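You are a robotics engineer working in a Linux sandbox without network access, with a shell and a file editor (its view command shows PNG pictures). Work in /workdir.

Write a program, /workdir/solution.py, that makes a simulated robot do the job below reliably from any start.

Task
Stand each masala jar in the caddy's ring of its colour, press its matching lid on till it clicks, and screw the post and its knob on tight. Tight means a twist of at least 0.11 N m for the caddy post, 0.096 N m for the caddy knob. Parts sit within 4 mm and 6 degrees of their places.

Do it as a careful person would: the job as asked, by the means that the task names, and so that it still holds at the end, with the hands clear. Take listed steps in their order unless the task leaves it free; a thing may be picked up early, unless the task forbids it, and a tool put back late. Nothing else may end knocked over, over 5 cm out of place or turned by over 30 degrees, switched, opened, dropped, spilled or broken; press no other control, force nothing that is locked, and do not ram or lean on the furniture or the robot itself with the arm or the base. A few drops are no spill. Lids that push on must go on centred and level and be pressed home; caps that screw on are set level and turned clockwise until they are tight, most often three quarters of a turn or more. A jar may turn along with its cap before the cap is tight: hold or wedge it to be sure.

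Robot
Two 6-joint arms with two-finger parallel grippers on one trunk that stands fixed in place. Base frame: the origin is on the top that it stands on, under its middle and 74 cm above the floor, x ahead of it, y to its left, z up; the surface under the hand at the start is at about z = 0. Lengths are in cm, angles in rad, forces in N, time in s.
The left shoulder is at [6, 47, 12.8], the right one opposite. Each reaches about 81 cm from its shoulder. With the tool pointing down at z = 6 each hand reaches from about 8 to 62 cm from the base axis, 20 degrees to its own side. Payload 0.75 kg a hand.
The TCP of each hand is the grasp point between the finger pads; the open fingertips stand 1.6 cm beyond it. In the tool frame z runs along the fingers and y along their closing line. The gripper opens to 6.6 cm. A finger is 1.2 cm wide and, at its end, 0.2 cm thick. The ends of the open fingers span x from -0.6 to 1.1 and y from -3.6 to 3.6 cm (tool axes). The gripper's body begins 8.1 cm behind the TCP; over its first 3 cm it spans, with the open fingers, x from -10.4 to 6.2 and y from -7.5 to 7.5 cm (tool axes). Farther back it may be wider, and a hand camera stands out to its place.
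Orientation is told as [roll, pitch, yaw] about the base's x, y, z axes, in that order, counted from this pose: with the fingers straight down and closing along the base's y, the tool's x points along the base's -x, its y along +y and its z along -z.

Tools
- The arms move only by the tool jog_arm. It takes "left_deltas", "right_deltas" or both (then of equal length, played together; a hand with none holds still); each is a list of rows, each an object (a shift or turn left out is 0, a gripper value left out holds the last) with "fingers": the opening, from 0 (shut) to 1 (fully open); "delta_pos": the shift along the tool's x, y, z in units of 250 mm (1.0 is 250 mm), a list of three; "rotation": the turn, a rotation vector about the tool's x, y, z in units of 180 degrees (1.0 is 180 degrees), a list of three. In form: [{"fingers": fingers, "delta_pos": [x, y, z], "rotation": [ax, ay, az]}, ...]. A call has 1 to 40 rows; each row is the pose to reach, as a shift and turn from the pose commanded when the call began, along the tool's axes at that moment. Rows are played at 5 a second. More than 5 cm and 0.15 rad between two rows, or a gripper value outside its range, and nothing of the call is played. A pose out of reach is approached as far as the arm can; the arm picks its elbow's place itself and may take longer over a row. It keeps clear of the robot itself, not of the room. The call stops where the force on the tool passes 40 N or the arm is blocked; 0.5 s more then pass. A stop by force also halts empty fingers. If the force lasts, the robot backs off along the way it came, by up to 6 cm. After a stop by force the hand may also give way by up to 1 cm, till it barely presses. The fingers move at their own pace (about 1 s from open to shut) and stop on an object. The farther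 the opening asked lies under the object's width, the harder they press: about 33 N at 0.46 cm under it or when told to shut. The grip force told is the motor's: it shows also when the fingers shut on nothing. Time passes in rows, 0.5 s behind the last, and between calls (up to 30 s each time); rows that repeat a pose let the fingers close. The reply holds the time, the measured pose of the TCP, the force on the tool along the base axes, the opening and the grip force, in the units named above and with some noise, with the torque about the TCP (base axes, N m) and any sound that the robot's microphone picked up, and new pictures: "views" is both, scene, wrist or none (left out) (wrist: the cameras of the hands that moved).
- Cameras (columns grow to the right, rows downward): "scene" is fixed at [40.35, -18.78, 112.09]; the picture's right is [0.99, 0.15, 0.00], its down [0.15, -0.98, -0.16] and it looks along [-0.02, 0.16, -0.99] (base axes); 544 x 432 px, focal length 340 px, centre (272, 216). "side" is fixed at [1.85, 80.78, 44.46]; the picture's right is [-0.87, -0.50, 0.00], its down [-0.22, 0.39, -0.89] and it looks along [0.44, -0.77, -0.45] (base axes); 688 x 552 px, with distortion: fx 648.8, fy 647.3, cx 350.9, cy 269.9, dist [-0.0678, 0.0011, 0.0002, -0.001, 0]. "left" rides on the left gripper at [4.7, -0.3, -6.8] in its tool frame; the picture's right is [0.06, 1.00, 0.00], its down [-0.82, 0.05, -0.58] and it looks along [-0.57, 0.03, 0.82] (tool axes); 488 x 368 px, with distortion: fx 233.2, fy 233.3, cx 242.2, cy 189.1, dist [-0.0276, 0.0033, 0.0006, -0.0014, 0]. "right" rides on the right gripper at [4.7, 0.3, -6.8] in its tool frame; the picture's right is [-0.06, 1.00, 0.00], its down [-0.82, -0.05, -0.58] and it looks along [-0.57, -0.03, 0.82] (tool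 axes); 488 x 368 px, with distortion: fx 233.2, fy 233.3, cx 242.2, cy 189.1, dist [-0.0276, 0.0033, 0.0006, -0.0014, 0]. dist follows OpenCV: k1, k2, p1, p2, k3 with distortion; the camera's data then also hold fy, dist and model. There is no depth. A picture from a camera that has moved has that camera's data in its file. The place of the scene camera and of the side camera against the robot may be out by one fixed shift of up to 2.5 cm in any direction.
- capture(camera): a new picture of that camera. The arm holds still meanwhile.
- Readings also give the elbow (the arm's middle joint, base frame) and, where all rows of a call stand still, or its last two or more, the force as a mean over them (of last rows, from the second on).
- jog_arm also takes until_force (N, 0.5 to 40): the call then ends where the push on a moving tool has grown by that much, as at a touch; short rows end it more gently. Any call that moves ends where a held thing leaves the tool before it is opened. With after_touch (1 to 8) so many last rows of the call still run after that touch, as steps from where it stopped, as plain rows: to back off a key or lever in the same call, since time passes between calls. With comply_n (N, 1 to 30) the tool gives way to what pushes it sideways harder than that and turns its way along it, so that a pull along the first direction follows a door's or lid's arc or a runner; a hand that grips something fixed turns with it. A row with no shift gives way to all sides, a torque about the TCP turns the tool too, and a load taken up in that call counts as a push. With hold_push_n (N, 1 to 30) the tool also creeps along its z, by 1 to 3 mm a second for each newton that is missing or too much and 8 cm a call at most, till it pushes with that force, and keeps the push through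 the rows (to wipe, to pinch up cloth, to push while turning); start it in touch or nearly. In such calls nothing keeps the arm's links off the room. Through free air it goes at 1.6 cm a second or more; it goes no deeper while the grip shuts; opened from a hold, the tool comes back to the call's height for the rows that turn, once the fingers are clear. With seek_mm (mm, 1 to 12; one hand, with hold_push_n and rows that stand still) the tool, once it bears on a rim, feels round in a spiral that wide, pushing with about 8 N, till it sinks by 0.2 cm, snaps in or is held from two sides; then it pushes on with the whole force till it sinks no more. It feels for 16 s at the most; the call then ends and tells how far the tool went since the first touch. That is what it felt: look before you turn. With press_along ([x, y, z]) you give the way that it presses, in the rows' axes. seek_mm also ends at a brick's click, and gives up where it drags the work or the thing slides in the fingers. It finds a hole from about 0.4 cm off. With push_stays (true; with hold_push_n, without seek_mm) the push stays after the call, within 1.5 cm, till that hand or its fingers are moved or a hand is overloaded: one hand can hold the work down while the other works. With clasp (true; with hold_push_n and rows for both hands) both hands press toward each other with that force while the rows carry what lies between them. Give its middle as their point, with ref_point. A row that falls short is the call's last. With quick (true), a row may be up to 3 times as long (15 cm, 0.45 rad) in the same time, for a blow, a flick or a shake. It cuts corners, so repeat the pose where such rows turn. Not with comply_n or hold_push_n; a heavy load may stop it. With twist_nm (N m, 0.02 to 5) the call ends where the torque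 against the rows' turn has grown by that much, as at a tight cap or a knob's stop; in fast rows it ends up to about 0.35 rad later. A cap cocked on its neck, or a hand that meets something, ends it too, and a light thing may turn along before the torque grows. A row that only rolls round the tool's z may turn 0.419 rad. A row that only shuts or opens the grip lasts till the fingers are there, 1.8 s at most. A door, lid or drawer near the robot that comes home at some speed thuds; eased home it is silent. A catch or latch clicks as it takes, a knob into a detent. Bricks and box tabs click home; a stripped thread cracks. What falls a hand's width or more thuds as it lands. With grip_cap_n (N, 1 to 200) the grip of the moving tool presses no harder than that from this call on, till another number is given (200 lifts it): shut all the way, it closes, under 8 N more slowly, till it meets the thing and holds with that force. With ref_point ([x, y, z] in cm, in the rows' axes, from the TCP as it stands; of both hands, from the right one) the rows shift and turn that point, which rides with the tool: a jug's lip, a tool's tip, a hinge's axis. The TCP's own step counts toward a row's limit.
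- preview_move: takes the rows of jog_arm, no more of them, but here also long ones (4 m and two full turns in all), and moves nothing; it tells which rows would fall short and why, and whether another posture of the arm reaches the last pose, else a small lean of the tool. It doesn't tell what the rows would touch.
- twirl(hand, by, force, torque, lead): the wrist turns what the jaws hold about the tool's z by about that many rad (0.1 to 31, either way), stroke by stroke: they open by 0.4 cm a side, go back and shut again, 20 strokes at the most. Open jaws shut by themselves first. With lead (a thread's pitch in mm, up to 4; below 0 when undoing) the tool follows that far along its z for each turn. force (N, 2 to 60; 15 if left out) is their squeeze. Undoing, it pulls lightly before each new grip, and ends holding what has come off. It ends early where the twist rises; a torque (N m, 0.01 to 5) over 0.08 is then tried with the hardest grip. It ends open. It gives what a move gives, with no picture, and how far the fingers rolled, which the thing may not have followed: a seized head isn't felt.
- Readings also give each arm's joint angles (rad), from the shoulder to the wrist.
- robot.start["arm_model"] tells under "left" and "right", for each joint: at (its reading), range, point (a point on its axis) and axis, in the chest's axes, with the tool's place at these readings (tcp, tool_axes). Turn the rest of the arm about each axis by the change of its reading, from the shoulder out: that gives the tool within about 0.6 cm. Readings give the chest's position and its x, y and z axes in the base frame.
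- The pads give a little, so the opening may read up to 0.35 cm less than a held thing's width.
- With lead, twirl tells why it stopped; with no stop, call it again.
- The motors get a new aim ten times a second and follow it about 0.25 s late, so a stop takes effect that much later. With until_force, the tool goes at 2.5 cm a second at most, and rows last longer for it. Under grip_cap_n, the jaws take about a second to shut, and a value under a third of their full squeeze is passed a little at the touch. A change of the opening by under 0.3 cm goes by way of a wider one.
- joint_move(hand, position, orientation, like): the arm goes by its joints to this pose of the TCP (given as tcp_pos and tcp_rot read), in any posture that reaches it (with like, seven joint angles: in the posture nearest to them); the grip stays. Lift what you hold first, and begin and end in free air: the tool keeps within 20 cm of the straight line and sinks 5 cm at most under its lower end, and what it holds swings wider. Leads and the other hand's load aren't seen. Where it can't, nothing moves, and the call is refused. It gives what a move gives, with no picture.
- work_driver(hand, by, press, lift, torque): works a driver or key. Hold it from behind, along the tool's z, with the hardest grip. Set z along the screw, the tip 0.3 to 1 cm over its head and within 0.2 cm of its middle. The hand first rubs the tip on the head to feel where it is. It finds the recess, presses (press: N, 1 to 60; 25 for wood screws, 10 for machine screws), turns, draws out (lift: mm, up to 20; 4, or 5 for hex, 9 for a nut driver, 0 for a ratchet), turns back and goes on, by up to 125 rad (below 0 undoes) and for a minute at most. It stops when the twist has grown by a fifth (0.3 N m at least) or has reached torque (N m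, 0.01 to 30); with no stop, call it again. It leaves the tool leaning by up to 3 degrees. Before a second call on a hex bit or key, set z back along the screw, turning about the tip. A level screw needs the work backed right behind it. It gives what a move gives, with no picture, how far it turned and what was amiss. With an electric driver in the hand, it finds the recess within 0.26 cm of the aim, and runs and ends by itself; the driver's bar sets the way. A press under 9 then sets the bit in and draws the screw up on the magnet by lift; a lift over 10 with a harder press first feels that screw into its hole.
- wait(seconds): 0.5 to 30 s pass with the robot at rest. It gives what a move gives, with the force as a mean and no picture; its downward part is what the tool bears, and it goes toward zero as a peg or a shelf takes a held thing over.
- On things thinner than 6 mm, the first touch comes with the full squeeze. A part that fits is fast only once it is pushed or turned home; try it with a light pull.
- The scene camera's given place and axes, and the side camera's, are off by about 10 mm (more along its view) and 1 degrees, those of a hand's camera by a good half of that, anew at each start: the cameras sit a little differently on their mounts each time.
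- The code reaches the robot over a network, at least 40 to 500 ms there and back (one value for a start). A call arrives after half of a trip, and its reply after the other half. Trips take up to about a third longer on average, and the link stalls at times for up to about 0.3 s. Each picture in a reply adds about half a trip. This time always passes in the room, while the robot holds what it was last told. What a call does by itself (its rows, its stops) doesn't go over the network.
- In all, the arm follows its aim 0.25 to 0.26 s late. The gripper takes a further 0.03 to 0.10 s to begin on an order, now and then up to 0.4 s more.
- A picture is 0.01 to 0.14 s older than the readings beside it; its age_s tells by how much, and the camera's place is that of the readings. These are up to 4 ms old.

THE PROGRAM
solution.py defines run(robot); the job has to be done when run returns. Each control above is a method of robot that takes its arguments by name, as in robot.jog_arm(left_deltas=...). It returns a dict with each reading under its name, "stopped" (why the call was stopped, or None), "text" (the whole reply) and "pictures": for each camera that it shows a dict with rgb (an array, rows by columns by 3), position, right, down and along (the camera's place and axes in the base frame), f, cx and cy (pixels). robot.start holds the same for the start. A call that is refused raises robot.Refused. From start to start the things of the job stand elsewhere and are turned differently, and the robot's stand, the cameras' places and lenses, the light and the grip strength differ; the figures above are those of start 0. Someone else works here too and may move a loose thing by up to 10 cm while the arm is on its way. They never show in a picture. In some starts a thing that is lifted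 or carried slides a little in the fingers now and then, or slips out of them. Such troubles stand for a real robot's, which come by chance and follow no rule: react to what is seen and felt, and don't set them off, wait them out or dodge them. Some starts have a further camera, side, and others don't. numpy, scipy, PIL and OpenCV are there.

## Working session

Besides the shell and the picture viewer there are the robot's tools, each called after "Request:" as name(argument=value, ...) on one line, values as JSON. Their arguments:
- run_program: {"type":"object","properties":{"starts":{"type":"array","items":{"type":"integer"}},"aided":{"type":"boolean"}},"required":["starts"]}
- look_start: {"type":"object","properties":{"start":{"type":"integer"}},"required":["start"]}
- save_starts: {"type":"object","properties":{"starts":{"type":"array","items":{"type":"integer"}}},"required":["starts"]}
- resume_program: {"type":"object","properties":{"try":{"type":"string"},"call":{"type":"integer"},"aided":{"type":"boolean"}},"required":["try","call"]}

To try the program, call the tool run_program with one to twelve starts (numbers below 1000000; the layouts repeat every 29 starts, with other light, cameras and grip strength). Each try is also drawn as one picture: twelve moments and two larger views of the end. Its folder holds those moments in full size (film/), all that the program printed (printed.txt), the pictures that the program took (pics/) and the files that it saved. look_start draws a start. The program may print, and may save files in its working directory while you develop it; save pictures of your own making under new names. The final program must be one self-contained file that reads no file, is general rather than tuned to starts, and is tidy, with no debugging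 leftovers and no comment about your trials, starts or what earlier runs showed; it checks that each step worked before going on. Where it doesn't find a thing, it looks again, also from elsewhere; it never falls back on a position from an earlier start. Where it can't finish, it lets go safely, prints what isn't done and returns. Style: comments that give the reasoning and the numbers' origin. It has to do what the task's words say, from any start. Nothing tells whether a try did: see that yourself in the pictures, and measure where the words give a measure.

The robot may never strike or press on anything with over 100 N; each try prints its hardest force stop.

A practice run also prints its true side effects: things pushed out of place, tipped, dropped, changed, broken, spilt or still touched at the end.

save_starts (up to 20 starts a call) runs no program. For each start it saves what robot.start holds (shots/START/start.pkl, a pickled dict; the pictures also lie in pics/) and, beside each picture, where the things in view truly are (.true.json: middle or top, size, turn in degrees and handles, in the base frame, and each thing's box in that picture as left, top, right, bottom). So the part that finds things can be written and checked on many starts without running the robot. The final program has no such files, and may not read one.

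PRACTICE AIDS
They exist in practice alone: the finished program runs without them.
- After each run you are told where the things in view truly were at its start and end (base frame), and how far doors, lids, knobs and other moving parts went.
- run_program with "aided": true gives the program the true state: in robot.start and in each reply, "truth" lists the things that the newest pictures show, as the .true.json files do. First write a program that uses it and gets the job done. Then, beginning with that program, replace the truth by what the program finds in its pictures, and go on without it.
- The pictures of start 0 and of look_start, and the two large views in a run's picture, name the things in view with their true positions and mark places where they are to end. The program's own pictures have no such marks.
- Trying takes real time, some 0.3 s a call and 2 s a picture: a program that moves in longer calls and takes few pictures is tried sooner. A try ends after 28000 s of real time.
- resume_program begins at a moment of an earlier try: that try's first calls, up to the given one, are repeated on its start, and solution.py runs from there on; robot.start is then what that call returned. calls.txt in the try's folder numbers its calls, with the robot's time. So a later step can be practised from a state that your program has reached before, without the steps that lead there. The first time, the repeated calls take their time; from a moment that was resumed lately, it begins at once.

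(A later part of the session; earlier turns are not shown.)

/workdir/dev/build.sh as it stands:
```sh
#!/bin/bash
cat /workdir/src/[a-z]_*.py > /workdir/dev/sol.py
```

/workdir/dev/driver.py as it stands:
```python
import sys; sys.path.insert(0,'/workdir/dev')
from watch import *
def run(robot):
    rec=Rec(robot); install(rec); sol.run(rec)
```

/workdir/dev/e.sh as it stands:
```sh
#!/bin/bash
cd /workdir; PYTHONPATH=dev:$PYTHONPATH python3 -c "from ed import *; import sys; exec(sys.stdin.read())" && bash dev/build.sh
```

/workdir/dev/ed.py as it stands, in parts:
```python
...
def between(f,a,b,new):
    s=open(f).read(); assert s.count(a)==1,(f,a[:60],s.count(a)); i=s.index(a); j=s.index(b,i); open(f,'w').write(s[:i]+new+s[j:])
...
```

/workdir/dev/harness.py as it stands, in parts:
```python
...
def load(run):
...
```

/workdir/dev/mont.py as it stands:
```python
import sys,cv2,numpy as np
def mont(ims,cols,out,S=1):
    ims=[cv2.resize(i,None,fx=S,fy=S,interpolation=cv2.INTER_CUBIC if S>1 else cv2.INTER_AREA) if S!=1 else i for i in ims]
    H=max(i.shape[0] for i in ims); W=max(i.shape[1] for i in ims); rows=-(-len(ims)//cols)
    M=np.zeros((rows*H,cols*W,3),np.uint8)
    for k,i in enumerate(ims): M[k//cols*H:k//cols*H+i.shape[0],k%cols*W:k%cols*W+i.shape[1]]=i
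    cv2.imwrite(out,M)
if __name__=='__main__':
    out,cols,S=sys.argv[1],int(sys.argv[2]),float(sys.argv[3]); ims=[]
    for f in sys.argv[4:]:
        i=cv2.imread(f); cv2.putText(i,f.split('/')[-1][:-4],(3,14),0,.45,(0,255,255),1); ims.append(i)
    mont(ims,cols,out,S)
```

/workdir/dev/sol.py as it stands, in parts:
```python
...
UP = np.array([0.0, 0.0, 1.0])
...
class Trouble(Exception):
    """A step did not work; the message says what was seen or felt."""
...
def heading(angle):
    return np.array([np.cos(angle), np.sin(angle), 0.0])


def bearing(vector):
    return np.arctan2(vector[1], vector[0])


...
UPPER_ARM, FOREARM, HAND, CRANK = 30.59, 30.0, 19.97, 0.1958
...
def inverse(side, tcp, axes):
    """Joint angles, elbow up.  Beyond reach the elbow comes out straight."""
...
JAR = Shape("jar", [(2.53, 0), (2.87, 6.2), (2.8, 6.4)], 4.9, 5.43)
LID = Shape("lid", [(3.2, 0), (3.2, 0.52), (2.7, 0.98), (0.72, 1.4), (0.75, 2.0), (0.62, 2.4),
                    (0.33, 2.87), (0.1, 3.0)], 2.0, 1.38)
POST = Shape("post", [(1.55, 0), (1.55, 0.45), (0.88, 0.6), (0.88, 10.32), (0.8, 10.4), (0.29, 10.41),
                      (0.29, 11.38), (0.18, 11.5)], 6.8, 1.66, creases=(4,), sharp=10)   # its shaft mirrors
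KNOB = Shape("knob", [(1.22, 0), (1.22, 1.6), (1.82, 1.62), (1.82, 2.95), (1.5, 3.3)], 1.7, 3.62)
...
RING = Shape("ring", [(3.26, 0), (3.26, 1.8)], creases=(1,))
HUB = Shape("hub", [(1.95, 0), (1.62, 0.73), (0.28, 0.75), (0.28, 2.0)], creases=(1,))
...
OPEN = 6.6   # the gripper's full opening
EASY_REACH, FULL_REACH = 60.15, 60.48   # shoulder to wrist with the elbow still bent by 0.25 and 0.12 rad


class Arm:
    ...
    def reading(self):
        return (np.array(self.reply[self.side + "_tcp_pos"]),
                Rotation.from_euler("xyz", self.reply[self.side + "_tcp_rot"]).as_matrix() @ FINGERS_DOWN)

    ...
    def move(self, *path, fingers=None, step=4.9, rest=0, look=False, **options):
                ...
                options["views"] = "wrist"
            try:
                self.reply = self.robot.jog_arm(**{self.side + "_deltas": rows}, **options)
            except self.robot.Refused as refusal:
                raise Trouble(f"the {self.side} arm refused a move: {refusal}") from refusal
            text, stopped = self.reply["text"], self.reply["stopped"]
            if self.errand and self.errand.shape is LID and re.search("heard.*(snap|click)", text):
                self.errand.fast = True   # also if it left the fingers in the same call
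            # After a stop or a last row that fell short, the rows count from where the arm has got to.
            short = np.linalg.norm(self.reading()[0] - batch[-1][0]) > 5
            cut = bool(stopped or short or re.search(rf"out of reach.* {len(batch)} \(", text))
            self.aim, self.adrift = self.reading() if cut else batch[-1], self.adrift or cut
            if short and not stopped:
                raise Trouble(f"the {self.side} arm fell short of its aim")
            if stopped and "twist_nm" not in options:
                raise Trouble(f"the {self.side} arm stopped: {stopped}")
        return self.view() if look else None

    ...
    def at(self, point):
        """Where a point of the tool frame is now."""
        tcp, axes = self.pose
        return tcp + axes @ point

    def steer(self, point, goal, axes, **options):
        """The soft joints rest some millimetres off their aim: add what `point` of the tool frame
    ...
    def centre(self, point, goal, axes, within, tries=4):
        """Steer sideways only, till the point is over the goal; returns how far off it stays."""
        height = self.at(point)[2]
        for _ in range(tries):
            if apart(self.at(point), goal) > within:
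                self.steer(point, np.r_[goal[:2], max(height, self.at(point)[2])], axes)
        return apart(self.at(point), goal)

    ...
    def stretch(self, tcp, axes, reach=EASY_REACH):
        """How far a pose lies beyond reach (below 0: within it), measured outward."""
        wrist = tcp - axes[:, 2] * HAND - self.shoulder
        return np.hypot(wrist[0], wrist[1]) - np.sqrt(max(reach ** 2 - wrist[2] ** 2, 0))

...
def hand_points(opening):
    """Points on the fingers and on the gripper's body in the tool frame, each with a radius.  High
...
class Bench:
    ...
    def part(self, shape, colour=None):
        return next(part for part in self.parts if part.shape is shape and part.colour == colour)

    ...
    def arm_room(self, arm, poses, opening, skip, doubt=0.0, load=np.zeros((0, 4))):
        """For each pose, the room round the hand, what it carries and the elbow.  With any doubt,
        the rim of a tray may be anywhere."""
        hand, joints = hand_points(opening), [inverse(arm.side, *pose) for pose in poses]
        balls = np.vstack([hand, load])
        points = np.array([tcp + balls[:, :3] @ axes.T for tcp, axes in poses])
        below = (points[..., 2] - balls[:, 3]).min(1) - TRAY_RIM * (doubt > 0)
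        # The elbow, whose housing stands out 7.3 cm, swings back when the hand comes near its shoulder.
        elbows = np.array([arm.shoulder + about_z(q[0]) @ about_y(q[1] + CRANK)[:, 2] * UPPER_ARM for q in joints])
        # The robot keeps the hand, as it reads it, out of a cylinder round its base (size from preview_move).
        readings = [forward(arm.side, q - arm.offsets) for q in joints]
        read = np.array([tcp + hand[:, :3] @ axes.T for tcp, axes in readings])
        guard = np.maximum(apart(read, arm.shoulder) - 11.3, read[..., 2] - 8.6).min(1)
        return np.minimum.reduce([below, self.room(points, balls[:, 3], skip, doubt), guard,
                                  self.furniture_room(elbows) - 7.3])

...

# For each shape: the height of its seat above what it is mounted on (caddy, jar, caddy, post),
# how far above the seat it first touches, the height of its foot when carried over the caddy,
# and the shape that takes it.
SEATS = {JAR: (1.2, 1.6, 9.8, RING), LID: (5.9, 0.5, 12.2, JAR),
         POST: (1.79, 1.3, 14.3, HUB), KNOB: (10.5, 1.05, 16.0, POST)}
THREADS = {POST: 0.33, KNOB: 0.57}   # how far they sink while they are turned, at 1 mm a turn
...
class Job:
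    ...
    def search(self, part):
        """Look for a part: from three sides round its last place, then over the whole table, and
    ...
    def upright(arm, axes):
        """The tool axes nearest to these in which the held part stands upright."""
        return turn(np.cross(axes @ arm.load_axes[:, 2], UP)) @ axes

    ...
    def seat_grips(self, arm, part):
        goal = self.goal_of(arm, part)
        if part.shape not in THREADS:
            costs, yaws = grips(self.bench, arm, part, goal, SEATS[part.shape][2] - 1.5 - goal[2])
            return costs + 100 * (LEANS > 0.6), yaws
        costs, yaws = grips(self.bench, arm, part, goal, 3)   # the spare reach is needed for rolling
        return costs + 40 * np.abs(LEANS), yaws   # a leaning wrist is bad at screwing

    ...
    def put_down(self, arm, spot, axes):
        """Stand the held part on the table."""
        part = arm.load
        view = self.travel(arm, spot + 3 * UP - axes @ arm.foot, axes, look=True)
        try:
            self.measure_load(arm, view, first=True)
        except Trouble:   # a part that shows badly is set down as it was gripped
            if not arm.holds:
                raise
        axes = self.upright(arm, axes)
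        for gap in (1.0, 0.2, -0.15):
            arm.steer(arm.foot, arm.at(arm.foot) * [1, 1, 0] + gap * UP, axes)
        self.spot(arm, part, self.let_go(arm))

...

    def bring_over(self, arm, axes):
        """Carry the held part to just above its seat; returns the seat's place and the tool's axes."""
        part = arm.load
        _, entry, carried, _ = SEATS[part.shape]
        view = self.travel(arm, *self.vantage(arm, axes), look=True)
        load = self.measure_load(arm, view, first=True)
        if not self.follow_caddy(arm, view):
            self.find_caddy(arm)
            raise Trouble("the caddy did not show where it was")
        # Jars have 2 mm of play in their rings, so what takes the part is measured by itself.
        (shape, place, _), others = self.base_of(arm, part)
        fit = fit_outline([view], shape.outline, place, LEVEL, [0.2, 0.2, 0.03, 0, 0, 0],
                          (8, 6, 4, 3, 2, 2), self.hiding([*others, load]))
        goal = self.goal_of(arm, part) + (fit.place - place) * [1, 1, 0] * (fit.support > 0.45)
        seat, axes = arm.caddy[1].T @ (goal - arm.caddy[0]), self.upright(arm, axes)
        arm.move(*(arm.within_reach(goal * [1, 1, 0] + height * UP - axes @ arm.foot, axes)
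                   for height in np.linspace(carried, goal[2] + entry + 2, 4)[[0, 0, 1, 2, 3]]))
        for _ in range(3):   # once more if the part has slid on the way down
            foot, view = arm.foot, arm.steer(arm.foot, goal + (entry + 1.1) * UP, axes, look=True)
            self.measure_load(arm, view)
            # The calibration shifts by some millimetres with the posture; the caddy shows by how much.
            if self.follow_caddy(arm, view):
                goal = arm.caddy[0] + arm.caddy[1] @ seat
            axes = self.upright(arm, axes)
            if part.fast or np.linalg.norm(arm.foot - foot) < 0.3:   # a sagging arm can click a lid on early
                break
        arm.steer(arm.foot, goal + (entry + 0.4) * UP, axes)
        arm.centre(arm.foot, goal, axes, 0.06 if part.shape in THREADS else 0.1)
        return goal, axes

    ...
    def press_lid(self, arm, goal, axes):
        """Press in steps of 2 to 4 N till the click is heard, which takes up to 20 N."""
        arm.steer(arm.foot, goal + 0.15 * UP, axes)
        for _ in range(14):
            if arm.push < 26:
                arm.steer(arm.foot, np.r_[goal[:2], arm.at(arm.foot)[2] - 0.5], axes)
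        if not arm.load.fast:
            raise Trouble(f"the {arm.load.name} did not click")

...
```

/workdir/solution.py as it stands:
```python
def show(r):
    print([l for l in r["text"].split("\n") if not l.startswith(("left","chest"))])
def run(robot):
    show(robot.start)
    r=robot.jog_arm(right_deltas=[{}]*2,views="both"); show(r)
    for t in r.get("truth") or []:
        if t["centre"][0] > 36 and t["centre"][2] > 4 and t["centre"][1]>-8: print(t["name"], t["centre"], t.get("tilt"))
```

```bash
cd /workdir; dev/e.sh <<'EOF'
between(D,'''            # After a stop or a last row that fell short''','''            if short and not stopped:''','''            # After a stop or a last row that fell short, the rows count from where the arm has got to.
            # A hand that presses lies far from its aim too, and may be told to lack some turn only.
            short = len(path) > 1 and np.linalg.norm(self.reading()[0] - batch[-1][0]) > 5
            lacking = re.search(rf"out of reach.* {len(batch)} \\(.*", text)
            cut = stopped or short or lacking and "by 0.0 cm" not in lacking[0]
            self.aim, self.adrift = self.reading() if cut else batch[-1], bool(self.adrift or cut or lacking)
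''')
sub(G,'''# For each shape: the height of its seat above what it is mounted on (caddy, jar, caddy, post),
# how far above the seat it first touches, the height of its foot when carried over the caddy,
# and the shape that takes it.
SEATS = {JAR: (1.2, 1.6, 9.8, RING), LID: (5.9, 0.5, 12.2, JAR),
         POST: (1.79, 1.3, 14.3, HUB), KNOB: (10.5, 1.05, 16.0, POST)}''','''# For each shape: the height of its seat above what it is mounted on (caddy, jar, caddy, post),
# how far above the seat it first touches, the height of its foot when carried over the caddy
# (at least 1 cm more than SAG above what stands there), and the shape that takes it.
SEATS = {JAR: (1.2, 1.6, 11.2, RING), LID: (5.9, 0.5, 13.7, JAR),
         POST: (1.79, 1.3, 14.3, HUB), KNOB: (10.5, 1.05, 16.9, POST)}''')
sub(D,'''EASY_REACH, FULL_REACH = 60.15, 60.48   # shoulder to wrist with the elbow still bent by 0.25 and 0.12 rad
''','''EASY_REACH, FULL_REACH = 60.15, 60.48   # shoulder to wrist with the elbow still bent by 0.25 and 0.12 rad
SAG = 2.6    # how far under its aim the hand can sink while the elbow is bent by less than 0.8 rad
''')
sub(F,'''        """For each pose, the room round the hand, what it carries and the elbow.  With any doubt,
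        the rim of a tray may be anywhere."""
        hand, joints = hand_points(opening), [inverse(arm.side, *pose) for pose in poses]
        balls = np.vstack([hand, load])
        points = np.array([tcp + balls[:, :3] @ axes.T for tcp, axes in poses])
''','''        """For each pose, the room round the hand, what it carries and the elbow.  With any doubt,
        the rim of a tray may be anywhere, and a stretched arm sags by more than the usual 1 cm."""
        hand, joints = hand_points(opening), [inverse(arm.side, *pose) for pose in poses]
        balls = np.vstack([hand, load])
        sags = np.interp([q[2] - CRANK for q in joints], [0.8, 1.4], [SAG - 1, 0]) * (doubt > 0)
        points = np.array([tcp - sag * UP + balls[:, :3] @ axes.T for (tcp, axes), sag in zip(poses, sags)])
''')
sub(G,'SEATS[part.shape][2] - 1.5 - goal[2])','SEATS[part.shape][2] - 3 - goal[2])')
sub(G,'''    def bring_over(self, arm, axes):''','''    def seating_axes(self, arm, axes, goal):
        """The tool axes for seating the held part.  They are not the planned ones if it has swung."""
        axes = self.upright(arm, axes)
        if arm.stretch(goal + 2 * UP - axes @ arm.foot, axes, FULL_REACH) > 0:
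            raise Trouble(f"the {arm.load.name} cannot reach its seat as it is held")
        return axes

    def bring_over(self, arm, axes):''')
sub(G,'(goal - arm.caddy[0]), self.upright(arm, axes)','(goal - arm.caddy[0]), self.seating_axes(arm, axes, goal)')
sub(G,'np.linspace(carried, goal[2] + entry + 2, 4)','np.linspace(carried, goal[2] + entry + SAG + 0.3, 4)')
sub(G,'''            axes = self.upright(arm, axes)
            if part.fast or''','''            axes = self.seating_axes(arm, axes, goal)
            if part.fast or''')
sub(G,'''        arm.centre(arm.foot, goal, axes, 0.06 if part.shape in THREADS else 0.1)
        return goal, axes''','''        if arm.centre(arm.foot, goal, axes, 0.06 if part.shape in THREADS else 0.1) > 0.5 and not part.fast:
            raise Trouble(f"the {part.name} does not get over its seat")
        return goal, axes''')
sub(G,'''        arm.steer(arm.foot, goal + 0.15 * UP, axes)
        for _ in range(14):
            if arm.push < 26:
                arm.steer(arm.foot, np.r_[goal[:2], arm.at(arm.foot)[2] - 0.5], axes)
''','''        arm.steer(arm.foot, goal + 0.15 * UP, axes)
        over = goal + 0.1 * heading(bearing(arm.shoulder - goal))   # each step bends the arm outward by 1 mm
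        for _ in range(14):
            if arm.push < 26:
                arm.steer(arm.foot, np.r_[over[:2], arm.at(arm.foot)[2] - 0.5], axes)
''')
EOF
diff tmp/sol_052.py dev/sol.py | grep -c '^>' ; awk 'length>120' dev/sol.py; cd runs/052_start1004/pics; ls | grep png | tr '\n' ' ' | cut -c1500-; sed -n 370,384p ../calls.txt | tr '\n' ';'
```

```text
28
ght.png 362_right.png 363_right.png 365_right.png 369_right.png 371_right.png 378_right.png 380_left.png 382_left.png 386_left.png 391_left.png 394_right.png 396_right.png 400_right.png 402_right.png 407_right.png 409_left.png 412_left.png 416_left.png 420_left.png 423_right.png 425_right.png 429_right.png 437_left.png 438_left.png 439_left.png 441_right.png 443_right.png 449_right.png 451_right.png 460_right.png 464_right.png 473_right.png 485_right.png 493_right.png 500_right.png 527_right.png 532_right.png 534_right.png 538_right.png 542_right.png 545_right.png 547_right.png 551_right.png 553_right.png 562_right.png 566_right.png 574_right.png 581_right.png 588_right.png 595_right.png 601_right.png 607_right.png 614_right.png 622_right.png 636_right.png 
370 838.6 s jog_arm;371 843.7 s jog_arm;372 845.1 s jog_arm;373 846.8 s jog_arm;374 848.6 s jog_arm;375 849.7 s jog_arm;376 851.2 s jog_arm;377 854.1 s jog_arm;378 855.4 s jog_arm;379 856.7 s jog_arm;380 858.1 s jog_arm;381 859.5 s jog_arm;382 860.6 s joint_move;383 865.3 s jog_arm;384 870.3 s jog_arm;
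```

```bash
cd /workdir; ls runs/052_start1007/pics | grep png | tr '\n' ' ' | cut -c1700-; rm -f /tmp/m.png; python3 dev/mont.py /tmp/m.png 4 0.6 runs/052_start1004/pics/{423_right,425_right,429_right,437_left,438_left,439_left,441_right,443_right}.png; cp dev/driver.py solution.py
```

```text
t.png 422_left.png 426_left.png 430_right.png 432_right.png 436_right.png 443_left.png 444_left.png 446_left.png 448_right.png 450_right.png 454_right.png 456_right.png 469_right.png 473_right.png 483_right.png 490_right.png 498_right.png 506_right.png 530_right.png 534_right.png 536_right.png 540_right.png 542_right.png 549_right.png 556_right.png 563_right.png 570_right.png 577_right.png 586_right.png 593_right.png 599_right.png 607_right.png 615_right.png 634_right.png 
```

View /tmp/m.png

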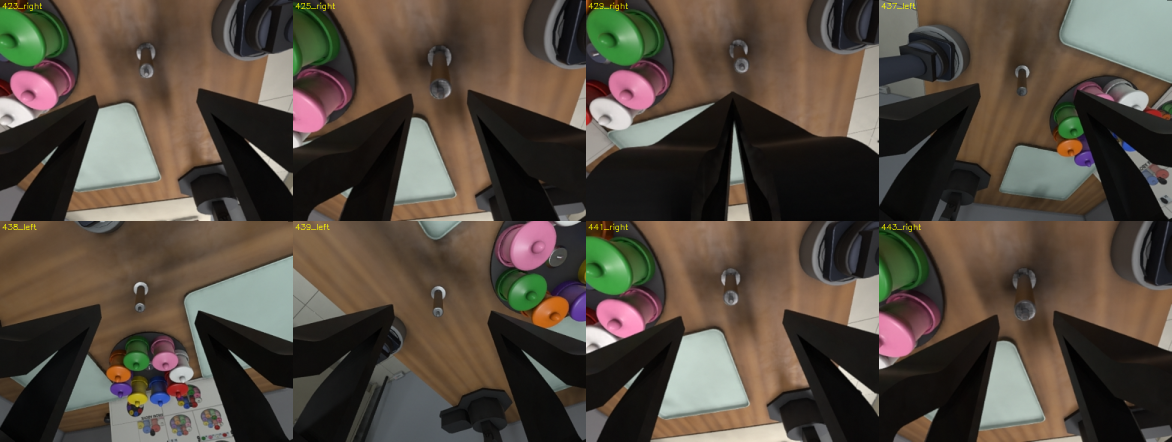

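Request:
run_program(starts=[1002,1005,1012,1013,1014,1015,1016,1017,1018,1019,1020,1021])

```text
start 1002: the program ran to its end; ended at 1151 s after 549 calls; force stops 0; side effects: none; picture: runs/057_start1002/film.png
truly, at the start (base frame, cm): spice caddy middle [35.0, 4.1, 1.5], turned -92.0 degrees; masala jar middle [43.4, -18.3, 3.6], turned -21.0 degrees; masala jar middle [46.9, 24.5, 3.6], turned -50.0 degrees; masala jar middle [56.2, 40.6, 3.2], turned 52.0 degrees; masala jar middle [38.4, -36.8, 3.6], turned 6.0 degrees; masala jar middle [47.5, 52.7, 3.2], turned -124.0 degrees; masala jar middle [38.3, -46.4, 3.2], turned 175.0 degrees; masala jar middle [36.8, 27.9, 3.6], turned -25.0 degrees; masala jar middle [47.7, -30.2, 3.6], turned -9.0 degrees; masala jar lid middle [25.7, 30.6, 1.9], turned -81.0 degrees; masala jar lid middle [8.3, -29.3, 1.5], turned -176.0 degrees; masala jar lid middle [27.3, -36.5, 1.9], turned -90.0 degrees; masala jar lid middle [37.1, 43.5, 1.9], turned -90.0 degrees; masala jar lid middle [37.1, -27.0, 1.9], turned -90.0 degrees; masala jar lid middle [27.3, 43.5, 1.9], turned -90.0 degrees; masala jar lid middle [27.3, -17.5, 1.9], turned -90.0 degrees
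truly, at the end (base frame, cm): spice caddy middle [35.0, 4.1, 1.5], turned -92.0 degrees; masala jar middle [44.1, 4.0, 4.4], turned -4.0 degrees; masala jar middle [41.2, -2.6, 4.4], turned -102.0 degrees; masala jar middle [34.7, -5.0, 4.4], turned 38.0 degrees; masala jar middle [28.4, -2.0, 4.4], turned 3.0 degrees; masala jar middle [25.9, 4.3, 4.4], turned 165.0 degrees; masala jar middle [28.6, 10.8, 4.4], turned -128.0 degrees; masala jar middle [35.2, 13.2, 4.4], turned -42.0 degrees; masala jar middle [41.6, 10.4, 4.4], turned 85.0 degrees; masala jar lid middle [44.1, 4.0, 8.6], turned -87.0 degrees; masala jar lid middle [41.2, -2.6, 8.6], turned -93.0 degrees; masala jar lid middle [34.7, -5.0, 8.6], turned -60.0 degrees; masala jar lid middle [28.4, -2.0, 8.6], turned -138.0 degrees; masala jar lid middle [25.9, 4.3, 8.6], turned -53.0 degrees; masala jar lid middle [28.6, 10.8, 8.6], turned -134.0 degrees; masala jar lid middle [35.2, 13.2, 8.6], turned -34.0 degrees
Done: jars, lids, post and knob are in place.

start 1005: the program ran to its end; ended at 1383 s after 647 calls; force stops 0; side effects: none; picture: runs/057_start1005/film.png
truly, at the start (base frame, cm): spice caddy middle [39.6, -11.5, 1.5], turned -90.0 degrees; masala jar middle [36.7, -32.2, 3.6], turned -90.0 degrees; masala jar middle [43.7, 13.6, 3.6], turned -94.0 degrees; masala jar middle [57.2, 21.6, 3.2], turned 164.0 degrees; masala jar middle [46.7, -44.4, 3.6], turned -107.0 degrees; masala jar middle [56.3, 31.9, 3.2], turned 54.0 degrees; masala jar middle [36.7, -51.2, 3.6], turned 110.0 degrees; masala jar middle [49.7, 41.7, 3.2], turned -127.0 degrees; masala jar middle [46.5, -32.2, 3.6], turned -170.0 degrees; masala jar lid middle [28.4, 25.1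, 1.9], turned -69.0 degrees; masala jar lid middle [32.7, -41.8, 1.9], turned -173.0 degrees; masala jar lid middle [26.9, -51.2, 1.9], turned -90.0 degrees; masala jar lid middle [37.1, 28.5, 1.9], turned -90.0 degrees; masala jar lid middle [36.4, -65.2, 1.5], turned 75.0 degrees; masala jar lid middle [15.9, 24.7, 1.5], turned 178.0 degrees; masala jar lid middle [26.9, -32.2, 1.9], turned -90.0 degrees
truly, at the end (base frame, cm): spice caddy middle [39.7, -11.4, 1.5], turned -90.0 degrees; masala jar middle [48.8, -11.4, 4.4], turned -38.0 degrees; masala jar middle [46.0, -17.7, 4.4], turned -174.0 degrees; masala jar middle [39.7, -20.4, 4.4], turned 75.0 degrees; masala jar middle [33.3, -17.8, 4.4], turned 6.0 degrees; masala jar middle [30.5, -11.4, 4.4], turned -16.0 degrees; masala jar middle [33.3, -5.0, 4.4], turned 177.0 degrees; masala jar middle [39.6, -2.2, 4.4], turned -177.0 degrees; masala jar middle [46.2, -5.0, 4.4], turned -142.0 degrees; masala jar lid middle [48.8, -11.4, 8.6], turned -140.0 degrees; masala jar lid middle [46.0, -17.7, 8.6], turned -148.0 degrees; masala jar lid middle [39.7, -20.4, 8.6], turned -38.0 degrees; masala jar lid middle [33.3, -17.8, 8.6], turned -169.0 degrees; masala jar lid middle [30.5, -11.4, 8.6], turned 73.0 degrees; masala jar lid middle [33.3, -5.0, 8.6], turned -177.0 degrees; masala jar lid middle [39.6, -2.2, 8.6], turned -73.0 degrees
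Done: jars, lids, post and knob are in place.

start 1012: the program ran to its end; ended at 1037 s after 551 calls; force stops 0; side effects: none; picture: runs/057_start1012/film.png
truly, at the start (base frame, cm): spice caddy middle [39.6, -6.5, 1.5], turned -90.0 degrees; masala jar middle [37.1, -27.5, 3.6], turned -90.0 degrees; masala jar middle [46.9, 14.5, 3.6], turned -50.0 degrees; masala jar middle [25.5, 36.1, 3.6], turned 173.0 degrees; masala jar middle [55.7, -34.0, 3.2], turned -120.0 degrees; masala jar middle [48.8, 28.0, 3.6], turned 49.0 degrees; masala jar middle [25.2, -46.1, 3.6], turned -178.0 degrees; masala jar middle [37.1, 14.5, 3.6], turned 150.0 degrees; masala jar middle [46.9, -27.5, 3.6], turned -170.0 degrees; masala jar lid middle [27.3, 24.0, 1.9], turned -90.0 degrees; masala jar lid middle [27.3, -37.0, 1.9], turned -90.0 degrees; masala jar lid middle [24.4, -58.9, 1.5], turned -57.0 degrees; masala jar lid middle [37.9, 28.1, 1.9], turned 109.0 degrees; masala jar lid middle [43.1, -37.0, 1.9], turned 136.0 degrees; masala jar lid middle [15.4, 21.0, 1.5], turned -96.0 degrees; masala jar lid middle [13.2, -9.8, 1.5], turned 102.0 degrees
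truly, at the end (base frame, cm): spice caddy middle [39.5, -6.2, 1.5], turned -91.0 degrees; masala jar middle [48.5, -6.4, 4.4], turned -50.0 degrees; masala jar middle [45.8, -12.9, 4.4], turned -121.0 degrees; masala jar middle [39.3, -15.4, 4.4], turned 95.0 degrees; masala jar middle [32.8, -12.4, 4.4], turned -73.0 degrees; masala jar middle [30.4, -6.1, 4.4], turned -16.0 degrees; masala jar middle [33.2, 0.4, 4.4], turned -133.0 degrees; masala jar middle [39.8, 2.9, 4.4], turned 141.0 degrees; masala jar middle [46.1, 0.0, 4.4], turned -147.0 degrees; masala jar lid middle [48.5, -6.4, 8.6], turned -150.0 degrees; masala jar lid middle [45.8, -12.9, 8.6], turned -76.0 degrees; masala jar lid middle [39.3, -15.4, 8.6], turned -11.0 degrees; masala jar lid middle [32.8, -12.4, 8.6], turned 37.0 degrees; masala jar lid middle [30.4, -6.1, 8.6], turned 176.0 degrees; masala jar lid middle [33.2, 0.4, 8.6], turned -89.0 degrees; masala jar lid middle [39.8, 2.9, 8.6], turned 129.0 degrees
Done: jars, lids, post and knob are in place.

start 1013: the program ran to its end; ended at 1157 s after 569 calls; force stops 0; side effects: none; picture: runs/057_start1013/film.png
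truly, at the start (base frame, cm): spice caddy middle [39.6, 3.5, 1.5], turned -90.0 degrees; masala jar middle [37.1, -17.5, 3.6], turned -90.0 degrees; masala jar middle [47.7, 52.8, 3.2], turned -126.0 degrees; masala jar middle [36.9, 35.1, 3.6], turned -9.0 degrees; masala jar middle [47.1, -28.3, 3.6], turned 163.0 degrees; masala jar middle [38.0, 43.6, 3.6], turned -56.0 degrees; masala jar middle [33.2, -38.6, 3.6], turned 70.0 degrees; masala jar middle [47.2, 36.8, 3.6], turned -124.0 degrees; masala jar middle [46.9, -17.5, 3.6], turned -170.0 degrees; masala jar lid middle [27.3, 34.0, 1.9], turned -90.0 degrees; masala jar lid middle [27.3, -27.0, 1.9], turned -90.0 degrees; masala jar lid middle [12.6, -29.6, 1.5], turned -110.0 degrees; masala jar lid middle [33.0, 54.9, 1.5], turned 21.0 degrees; masala jar lid middle [37.1, -27.0, 1.9], turned -90.0 degrees; masala jar lid middle [27.3, 43.5, 1.9], turned -90.0 degrees; masala jar lid middle [24.9, -18.5, 1.9], turned 9.0 degrees
truly, at the end (base frame, cm): spice caddy middle [39.5, 3.7, 1.5], turned -90.0 degrees; masala jar middle [48.7, 3.9, 4.4], turned -81.0 degrees; masala jar middle [45.9, -2.7, 4.4], turned 122.0 degrees; masala jar middle [39.6, -5.4, 4.4], turned -26.0 degrees; masala jar middle [33.2, -2.7, 4.4], turned 146.0 degrees; masala jar middle [30.4, 3.6, 4.4], turned -110.0 degrees; masala jar middle [33.1, 10.1, 4.4], turned 118.0 degrees; masala jar middle [39.4, 12.9, 4.4], turned -154.0 degrees; masala jar middle [45.9, 10.2, 4.4], turned -93.0 degrees; masala jar lid middle [48.7, 3.9, 8.6], turned -93.0 degrees; masala jar lid middle [45.9, -2.7, 8.6], turned -86.0 degrees; masala jar lid middle [39.6, -5.4, 8.6], turned 143.0 degrees; masala jar lid middle [33.2, -2.7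, 8.6], turned -56.0 degrees; masala jar lid middle [30.4, 3.6, 8.6], turned -57.0 degrees; masala jar lid middle [33.1, 10.1, 8.6], turned -133.0 degrees; masala jar lid middle [39.4, 12.9, 8.6], turned 62.0 degrees
Done: jars, lids, post and knob are in place.

start 1014: the program ran to its end; ended at 1231 s after 547 calls; force stops 0; side effects: none; picture: runs/057_start1014/film.png
truly, at the start (base frame, cm): spice caddy middle [37.4, 4.0, 1.5], turned -90.0 degrees; masala jar middle [14.4, -8.6, 3.2], turned -138.0 degrees; masala jar middle [46.9, 24.5, 3.6], turned -50.0 degrees; masala jar middle [10.6, 28.8, 3.2], turned -85.0 degrees; masala jar middle [42.0, -50.9, 3.2], turned -79.0 degrees; masala jar middle [61.3, 37.7, 3.2], turned 31.0 degrees; masala jar middle [58.4, -29.6, 3.2], turned -142.0 degrees; masala jar middle [27.7, 34.6, 3.6], turned 178.0 degrees; masala jar middle [46.9, -17.5, 3.6], turned -170.0 degrees; masala jar lid middle [48.0, 34.8, 1.9], turned -177.0 degrees; masala jar lid middle [27.3, -27.0, 1.9], turned -90.0 degrees; masala jar lid middle [38.2, -38.2, 1.9], turned 107.0 degrees; masala jar lid middle [29.7, 43.5, 1.9], turned 159.0 degrees; masala jar lid middle [9.7, -26.9, 1.5], turned -130.0 degrees; masala jar lid middle [36.8, 34.1, 1.9], turned 106.0 degrees; masala jar lid middle [29.9, -18.5, 1.9], turned 14.0 degrees
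truly, at the end (base frame, cm): spice caddy middle [37.4, 4.0, 1.5], turned -90.0 degrees; masala jar middle [46.6, 4.0, 4.4], turned -103.0 degrees; masala jar middle [43.9, -2.4, 4.4], turned -104.0 degrees; masala jar middle [37.3, -5.0, 4.4], turned -37.0 degrees; masala jar middle [30.9, -2.3, 4.4], turned -132.0 degrees; masala jar middle [28.4, 4.0, 4.4], turned 7.0 degrees; masala jar middle [31.0, 10.4, 4.4], turned -94.0 degrees; masala jar middle [37.4, 13.2, 4.4], turned 161.0 degrees; masala jar middle [43.9, 10.5, 4.4], turned -91.0 degrees; masala jar lid middle [46.6, 4.0, 8.6], turned 152.0 degrees; masala jar lid middle [43.9, -2.4, 8.6], turned -83.0 degrees; masala jar lid middle [37.3, -5.0, 8.6], turned 146.0 degrees; masala jar lid middle [30.9, -2.3, 8.6], turned 105.0 degrees; masala jar lid middle [28.4, 4.0, 8.6], turned 105.0 degrees; masala jar lid middle [31.0, 10.4, 8.6], turned 73.0 degrees; masala jar lid middle [37.4, 13.2, 8.6], turned 73.0 degrees
Done: jars, lids, post and knob are in place.

start 1015: the program ran to its end; ended at 1153 s after 557 calls; force stops 0; side effects: none; picture: runs/057_start1015/film.png
truly, at the start (base frame, cm): spice caddy middle [38.1, 3.8, 1.5], turned -89.0 degrees; masala jar middle [37.1, -17.5, 3.6], turned -90.0 degrees; masala jar middle [46.9, 33.1, 3.6], turned -50.0 degrees; masala jar middle [17.2, 32.2, 3.2], turned -63.0 degrees; masala jar middle [63.5, -38.9, 3.2], turned 54.0 degrees; masala jar middle [65.6, 31.8, 3.2], turned -177.0 degrees; masala jar middle [48.5, -49.0, 3.2], turned 138.0 degrees; masala jar middle [28.9, 37.7, 3.6], turned -28.0 degrees; masala jar middle [44.9, -25.5, 3.6], turned 73.0 degrees; masala jar lid middle [17.0, 21.0,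 1.5], turned 1.0 degrees; masala jar lid middle [32.1, -36.3, 1.9], turned 77.0 degrees; masala jar lid middle [19.7, -45.5, 1.5], turned 85.0 degrees; masala jar lid middle [49.0, 45.1, 1.9], turned 18.0 degrees; masala jar lid middle [17.6, -27.6, 1.5], turned -98.0 degrees; masala jar lid middle [40.4, 45.7, 1.9], turned 92.0 degrees; masala jar lid middle [36.1, -25.6, 1.9], turned -10.0 degrees
truly, at the end (base frame, cm): spice caddy middle [38.0, 4.0, 1.5], turned -89.0 degrees; masala jar middle [47.0, 4.4, 4.4], turned -83.0 degrees; masala jar middle [44.6, -2.3, 4.4], turned -93.0 degrees; masala jar middle [38.2, -5.2, 4.4], turned -66.0 degrees; masala jar middle [31.7, -2.5, 4.4], turned 28.0 degrees; masala jar middle [28.8, 3.7, 4.4], turned -35.0 degrees; masala jar middle [31.5, 10.3, 4.4], turned -154.0 degrees; masala jar middle [37.9, 13.1, 4.4], turned -59.0 degrees; masala jar middle [44.2, 10.7, 4.4], turned 153.0 degrees; masala jar lid middle [47.0, 4.4, 8.6], turned 24.0 degrees; masala jar lid middle [44.6, -2.3, 8.6], turned 104.0 degrees; masala jar lid middle [17.9, -53.0, 1.5], turned 79.0 degrees; masala jar lid middle [31.7, -2.5, 8.6], turned -42.0 degrees; masala jar lid middle [28.8, 3.7, 8.6], turned 161.0 degrees; masala jar lid middle [31.5, 10.3, 8.6], turned 18.0 degrees; masala jar lid middle [37.9, 13.1, 8.6], turned 64.0 degrees
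Trying again: the fingers do not get down to the purple lid.
Trying again: the right arm fell short of its aim.
Trying again: no hand can get at the purple lid and its seat.
Trying again: no hand can get at the purple lid and its seat.
Trying again: no hand can get at the purple lid and its seat.
Trying again: no hand can get at the purple lid and its seat.
Trying again: no hand can get at the purple lid and its seat.
Trying again: no hand can get at the purple lid and its seat.
Not done: purple lid.

start 1016: the program ran to its end; ended at 1221 s after 492 calls; force stops 0; side effects: none; picture: runs/057_start1016/film.png
truly, at the start (base frame, cm): spice caddy middle [33.2, -2.3, 1.5], turned -90.0 degrees; masala jar middle [30.8, -23.8, 3.6], turned -78.0 degrees; masala jar middle [42.9, 19.6, 3.6], turned -104.0 degrees; masala jar middle [38.1, 49.3, 3.2], turned 30.0 degrees; masala jar middle [53.4, -31.1, 3.2], turned 50.0 degrees; masala jar middle [41.5, 32.1, 3.6], turned 176.0 degrees; masala jar middle [33.5, -37.1, 3.6], turned 85.0 degrees; masala jar middle [24.4, 22.1, 3.6], turned -51.0 degrees; masala jar middle [41.9, -22.5, 3.6], turned -170.0 degrees; masala jar lid middle [13.1, 32.4, 1.5], turned -167.0 degrees; masala jar lid middle [22.3, -32.0, 1.9], turned -90.0 degrees; masala jar lid middle [8.1, -32.9, 1.5], turned 124.0 degrees; masala jar lid middle [31.5, 36.0, 1.9], turned 24.0 degrees; masala jar lid middle [42.4, -31.5, 1.9], turned 62.0 degrees; masala jar lid middle [22.4, 47.5, 1.5], turned 7.0 degrees; masala jar lid middle [22.3, -22.5, 1.9], turned -90.0 degrees
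truly, at the end (base frame, cm): spice caddy middle [33.0, -2.0, 1.5], turned -90.0 degrees; masala jar middle [42.2, -2.0, 4.4], turned -71.0 degrees; masala jar middle [39.3, -8.5, 4.4], turned 176.0 degrees; masala jar middle [33.0, -11.1, 4.4], turned -86.0 degrees; masala jar middle [26.5, -8.4, 4.4], turned 68.0 degrees; masala jar middle [23.9, -2.1, 4.4], turned 129.0 degrees; masala jar middle [26.6, 4.5, 4.4], turned 122.0 degrees; masala jar middle [33.1, 7.0, 4.4], turned -53.0 degrees; masala jar middle [39.5, 4.4, 4.4], turned -118.0 degrees; masala jar lid middle [42.2, -2.0, 8.6], turned -17.0 degrees; masala jar lid middle [39.3, -8.5, 8.6], turned -84.0 degrees; masala jar lid middle [33.0, -11.1, 8.6], turned 108.0 degrees; masala jar lid middle [26.5, -8.4, 8.6], turned -22.0 degrees; masala jar lid middle [23.9, -2.1, 8.6], turned 104.0 degrees; masala jar lid middle [26.6, 4.5, 8.6], turned -61.0 degrees; masala jar lid middle [33.1, 7.0, 8.6], turned -83.0 degrees
Done: jars, lids, post and knob are in place.

start 1017: the program ran to its end; ended at 1213 s after 553 calls; force stops 0; side effects: none; picture: runs/057_start1017/film.png
truly, at the start (base frame, cm): spice caddy middle [39.6, -6.5, 1.5], turned -90.0 degrees; masala jar middle [14.7, -20.1, 3.2], turned -104.0 degrees; masala jar middle [39.0, 17.3, 3.6], turned 126.0 degrees; masala jar middle [38.3, 31.9, 3.6], turned 75.0 degrees; masala jar middle [41.3, -37.5, 3.6], turned 57.0 degrees; masala jar middle [41.0, 47.6, 3.2], turned 117.0 degrees; masala jar middle [26.1, -60.6, 3.2], turned 83.0 degrees; masala jar middle [16.1, 25.9, 3.2], turned 73.0 degrees; masala jar middle [46.9, -25.5, 3.6], turned -170.0 degrees; masala jar lid middle [27.3, 24.0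, 1.9], turned -90.0 degrees; masala jar lid middle [38.7, -56.3, 1.5], turned -84.0 degrees; masala jar lid middle [27.9, -26.9, 1.9], turned 13.0 degrees; masala jar lid middle [25.2, 43.0, 1.5], turned -15.0 degrees; masala jar lid middle [30.8, -38.3, 1.9], turned -154.0 degrees; masala jar lid middle [27.3, 33.5, 1.9], turned -90.0 degrees; masala jar lid middle [38.3, -26.1, 1.9], turned 91.0 degrees
truly, at the end (base frame, cm): spice caddy middle [39.6, -6.5, 1.5], turned -90.0 degrees; masala jar middle [48.7, -6.5, 4.4], turned -98.0 degrees; masala jar middle [46.0, -12.9, 4.4], turned 55.0 degrees; masala jar middle [39.6, -15.6, 4.4], turned -11.0 degrees; masala jar middle [33.1, -12.8, 4.4], turned 162.0 degrees; masala jar middle [30.5, -6.5, 4.4], turned 29.0 degrees; masala jar middle [33.1, 0.1, 4.4], turned 74.0 degrees; masala jar middle [39.7, 2.5, 4.4], turned 85.0 degrees; masala jar middle [46.0, -0.1, 4.4], turned -147.0 degrees; masala jar lid middle [48.7, -6.5, 8.6], turned -150.0 degrees; masala jar lid middle [46.0, -12.9, 8.6], turned -29.0 degrees; masala jar lid middle [39.6, -15.6, 8.6], turned 13.0 degrees; masala jar lid middle [33.1, -12.8, 8.6], turned -79.0 degrees; masala jar lid middle [30.5, -6.5, 8.6], turned -116.0 degrees; masala jar lid middle [33.1, 0.1, 8.6], turned -126.0 degrees; masala jar lid middle [39.7, 2.5, 8.6], turned 114.0 degrees
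Trying again: the left arm stopped: stopped in row 13 (left hand): the held thing left the tool; the commanded pose is now the measured one.
Done: jars, lids, post and knob are in place.

start 1018: the program ran to its end; ended at 1085 s after 553 calls; force stops 0; side effects: none; picture: runs/057_start1018/film.png
truly, at the start (base frame, cm): spice caddy middle [39.6, 3.5, 1.5], turned -90.0 degrees; masala jar middle [35.7, -35.3, 3.6], turned -23.0 degrees; masala jar middle [61.1, 32.6, 3.2], turned 30.0 degrees; masala jar middle [37.8, 27.7, 3.6], turned -43.0 degrees; masala jar middle [46.9, -27.0, 3.6], turned 30.0 degrees; masala jar middle [39.0, 56.5, 3.2], turned -95.0 degrees; masala jar middle [34.3, -46.4, 3.2], turned 155.0 degrees; masala jar middle [47.9, 39.2, 3.6], turned 1.0 degrees; masala jar middle [46.9, -17.5, 3.6], turned -170.0 degrees; masala jar lid middle [26.5, 55.0, 1.5], turned 129.0 degrees; masala jar lid middle [27.3, -27.0, 1.9], turned -90.0 degrees; masala jar lid middle [14.8, -21.2, 1.5], turned 32.0 degrees; masala jar lid middle [15.1, 33.2, 1.5], turned 36.0 degrees; masala jar lid middle [44.5, -36.6, 1.9], turned 2.0 degrees; masala jar lid middle [33.2, 43.1, 1.9], turned 170.0 degrees; masala jar lid middle [17.7, 8.1, 1.5], turned 30.0 degrees
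truly, at the end (base frame, cm): spice caddy middle [39.5, 3.7, 1.5], turned -90.0 degrees; masala jar middle [48.6, 3.8, 4.4], turned -4.0 degrees; masala jar middle [45.9, -2.7, 4.4], turned -39.0 degrees; masala jar middle [39.5, -5.4, 4.4], turned -38.0 degrees; masala jar middle [33.2, -2.7, 4.4], turned 13.0 degrees; masala jar middle [30.4, 3.6, 4.4], turned -171.0 degrees; masala jar middle [33.1, 10.2, 4.4], turned -141.0 degrees; masala jar middle [39.5, 12.7, 4.4], turned -31.0 degrees; masala jar middle [46.0, 10.2, 4.4], turned -80.0 degrees; masala jar lid middle [48.6, 3.8, 8.6], turned 63.0 degrees; masala jar lid middle [45.9, -2.7, 8.6], turned -86.0 degrees; masala jar lid middle [39.5, -5.4, 8.6], turned 14.0 degrees; masala jar lid middle [33.2, -2.7, 8.6], turned -107.0 degrees; masala jar lid middle [30.4, 3.6, 8.6], turned 56.0 degrees; masala jar lid middle [33.1, 10.2, 8.6], turned 125.0 degrees; masala jar lid middle [39.5, 12.7, 8.6], turned 60.0 degrees
Trying again: the yellow lid did not click.
Done: jars, lids, post and knob are in place.

start 1019: the program ran to its end; ended at 1056 s after 540 calls; force stops 0; side effects: none; picture: runs/057_start1019/film.png
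truly, at the start (base frame, cm): spice caddy middle [38.1, 3.9, 1.5], turned -88.0 degrees; masala jar middle [31.2, -18.9, 3.6], turned -179.0 degrees; masala jar middle [44.5, 45.8, 3.6], turned -111.0 degrees; masala jar middle [32.2, 36.6, 3.6], turned -18.0 degrees; masala jar middle [44.5, -29.7, 3.6], turned 89.0 degrees; masala jar middle [32.1, 56.2, 3.2], turned -88.0 degrees; masala jar middle [44.6, -49.0, 3.2], turned -125.0 degrees; masala jar middle [30.9, 27.2, 3.6], turned 142.0 degrees; masala jar middle [42.1, -17.1, 3.6], turned -170.0 degrees; masala jar lid middle [21.5, 39.2, 1.9], turned -10.0 degrees; masala jar lid middle [23.7, -33.5, 1.9], turned -105.0 degrees; masala jar lid middle [13.3, -31.5, 1.5], turned 67.0 degrees; masala jar lid middle [33.6, 46.0, 1.9], turned -98.0 degrees; masala jar lid middle [32.3, -26.7, 1.9], turned -90.0 degrees; masala jar lid middle [23.9, 47.4, 1.9], turned -98.0 degrees; masala jar lid middle [22.5, -17.3, 1.9], turned -90.0 degrees
truly, at the end (base frame, cm): spice caddy middle [38.0, 4.0, 1.5], turned -89.0 degrees; masala jar middle [47.3, 4.2, 4.4], turned -175.0 degrees; masala jar middle [44.5, -2.4, 4.4], turned 172.0 degrees; masala jar middle [38.2, -5.1, 4.4], turned -37.0 degrees; masala jar middle [31.9, -2.6, 4.4], turned 75.0 degrees; masala jar middle [29.0, 3.7, 4.4], turned -170.0 degrees; masala jar middle [31.4, 10.1, 4.4], turned -36.0 degrees; masala jar middle [37.7, 13.0, 4.4], turned 132.0 degrees; masala jar middle [44.3, 10.6, 4.4], turned -93.0 degrees; masala jar lid middle [47.3, 4.2, 8.6], turned -119.0 degrees; masala jar lid middle [44.5, -2.4, 8.6], turned -155.0 degrees; masala jar lid middle [38.2, -5.1, 8.6], turned -27.0 degrees; masala jar lid middle [31.9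, -2.6, 8.6], turned -160.0 degrees; masala jar lid middle [29.0, 3.7, 8.6], turned -64.0 degrees; masala jar lid middle [31.4, 10.1, 8.6], turned -116.0 degrees; masala jar lid middle [37.7, 13.0, 8.6], turned -46.0 degrees
Done: jars, lids, post and knob are in place.

start 1020: the program ran to its end; ended at 1205 s after 593 calls; force stops 0; side effects: none; picture: runs/057_start1020/film.png
truly, at the start (base frame, cm): spice caddy middle [39.6, -1.5, 1.5], turned -90.0 degrees; masala jar middle [41.8, -55.5, 3.2], turned 155.0 degrees; masala jar middle [66.0, 29.4, 3.2], turned -35.0 degrees; masala jar middle [40.6, 35.7, 3.6], turned -81.0 degrees; masala jar middle [27.9, -51.4, 3.2], turned -161.0 degrees; masala jar middle [39.0, 49.0, 3.2], turned -73.0 degrees; masala jar middle [37.1, -41.5, 3.6], turned 110.0 degrees; masala jar middle [37.1, 19.5, 3.6], turned 150.0 degrees; masala jar middle [60.2, -31.7, 3.2], turned 63.0 degrees; masala jar lid middle [27.3, 29.0, 1.9], turned -90.0 degrees; masala jar lid middle [27.3, -32.0, 1.9], turned -90.0 degrees; masala jar lid middle [27.3, -41.5, 1.9], turned -90.0 degrees; masala jar lid middle [47.0, 22.4, 1.9], turned 55.0 degrees; masala jar lid middle [44.3, -24.3, 1.9], turned -80.0 degrees; masala jar lid middle [26.6, 40.3, 1.9], turned 160.0 degrees; masala jar lid middle [18.1, -4.5, 1.5], turned -179.0 degrees
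truly, at the end (base frame, cm): spice caddy middle [38.4, -3.3, 1.5], turned -90.0 degrees; masala jar middle [47.5, -3.1, 4.4], turned -124.0 degrees; masala jar middle [44.9, -9.6, 4.4], turned -101.0 degrees; masala jar middle [38.4, -12.2, 4.4], turned -171.0 degrees; masala jar middle [32.0, -9.7, 4.4], turned -27.0 degrees; masala jar middle [29.4, -3.3, 4.4], turned -140.0 degrees; masala jar middle [32.0, 3.3, 4.4], turned 164.0 degrees; masala jar middle [38.4, 6.0, 4.4], turned 138.0 degrees; masala jar middle [44.7, 3.1, 4.4], turned -174.0 degrees; masala jar lid middle [47.5, -3.1, 8.6], turned -98.0 degrees; masala jar lid middle [44.9, -9.6, 8.6], turned -80.0 degrees; masala jar lid middle [38.4, -12.2, 8.6], turned -58.0 degrees; masala jar lid middle [32.0, -9.7, 8.6], turned 21.0 degrees; masala jar lid middle [29.4, -3.3, 8.6], turned -48.0 degrees; masala jar lid middle [32.0, 3.3, 8.6], turned 121.0 degrees; masala jar lid middle [38.4, 6.0, 8.6], turned -155.0 degrees
Done: jars, lids, post and knob are in place.

start 1021: the program ran to its end; ended at 1157 s after 524 calls; force stops 0; side effects: none; picture: runs/057_start1021/film.png
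truly, at the start (base frame, cm): spice caddy middle [38.3, 3.8, 1.5], turned -92.0 degrees; masala jar middle [47.3, -32.7, 3.6], turned 17.0 degrees; masala jar middle [16.8, 13.1, 3.2], turned 76.0 degrees; masala jar middle [64.2, 45.7, 3.2], turned 49.0 degrees; masala jar middle [64.3, -23.9, 3.2], turned 175.0 degrees; masala jar middle [22.8, 52.2, 3.2], turned 23.0 degrees; masala jar middle [12.4, -27.3, 3.2], turned -119.0 degrees; masala jar middle [58.2, 31.2, 3.2], turned -75.0 degrees; masala jar middle [46.9, -17.5, 3.6], turned -170.0 degrees; masala jar lid middle [35.8, 27.2, 1.9], turned -25.0 degrees; masala jar lid middle [28.7, -33.4, 1.9], turned 157.0 degrees; masala jar lid middle [38.6, -49.7, 1.5], turned 75.0 degrees; masala jar lid middle [43.0, 43.8, 1.9], turned 128.0 degrees; masala jar lid middle [38.3, -32.3, 1.9], turned -5.0 degrees; masala jar lid middle [27.3, 43.5, 1.9], turned -90.0 degrees; masala jar lid middle [27.3, -17.5, 1.9], turned -90.0 degrees
truly, at the end (base frame, cm): spice caddy middle [38.3, 3.8, 1.5], turned -93.0 degrees; masala jar middle [47.4, 3.3, 4.4], turned 41.0 degrees; masala jar middle [44.5, -3.0, 4.4], turned 45.0 degrees; masala jar middle [37.9, -5.4, 4.4], turned 24.0 degrees; masala jar middle [31.6, -2.3, 4.4], turned 63.0 degrees; masala jar middle [29.3, 4.1, 4.4], turned -57.0 degrees; masala jar middle [32.1, 10.6, 4.4], turned 141.0 degrees; masala jar middle [38.8, 12.8, 4.4], turned -36.0 degrees; masala jar middle [45.0, 10.0, 4.4], turned -95.0 degrees; masala jar lid middle [47.4, 3.3, 8.6], turned -39.0 degrees; masala jar lid middle [44.5, -3.0, 8.6], turned 174.0 degrees; masala jar lid middle [37.9, -5.4, 8.6], turned 72.0 degrees; masala jar lid middle [31.6, -2.3, 8.6],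 turned 73.0 degrees; masala jar lid middle [29.3, 4.1, 8.6], turned 36.0 degrees; masala jar lid middle [32.1, 10.6, 8.6], turned -131.0 degrees; masala jar lid middle [38.8, 12.8, 8.6], turned -35.0 degrees
Done: jars, lids, post and knob are in place.
```

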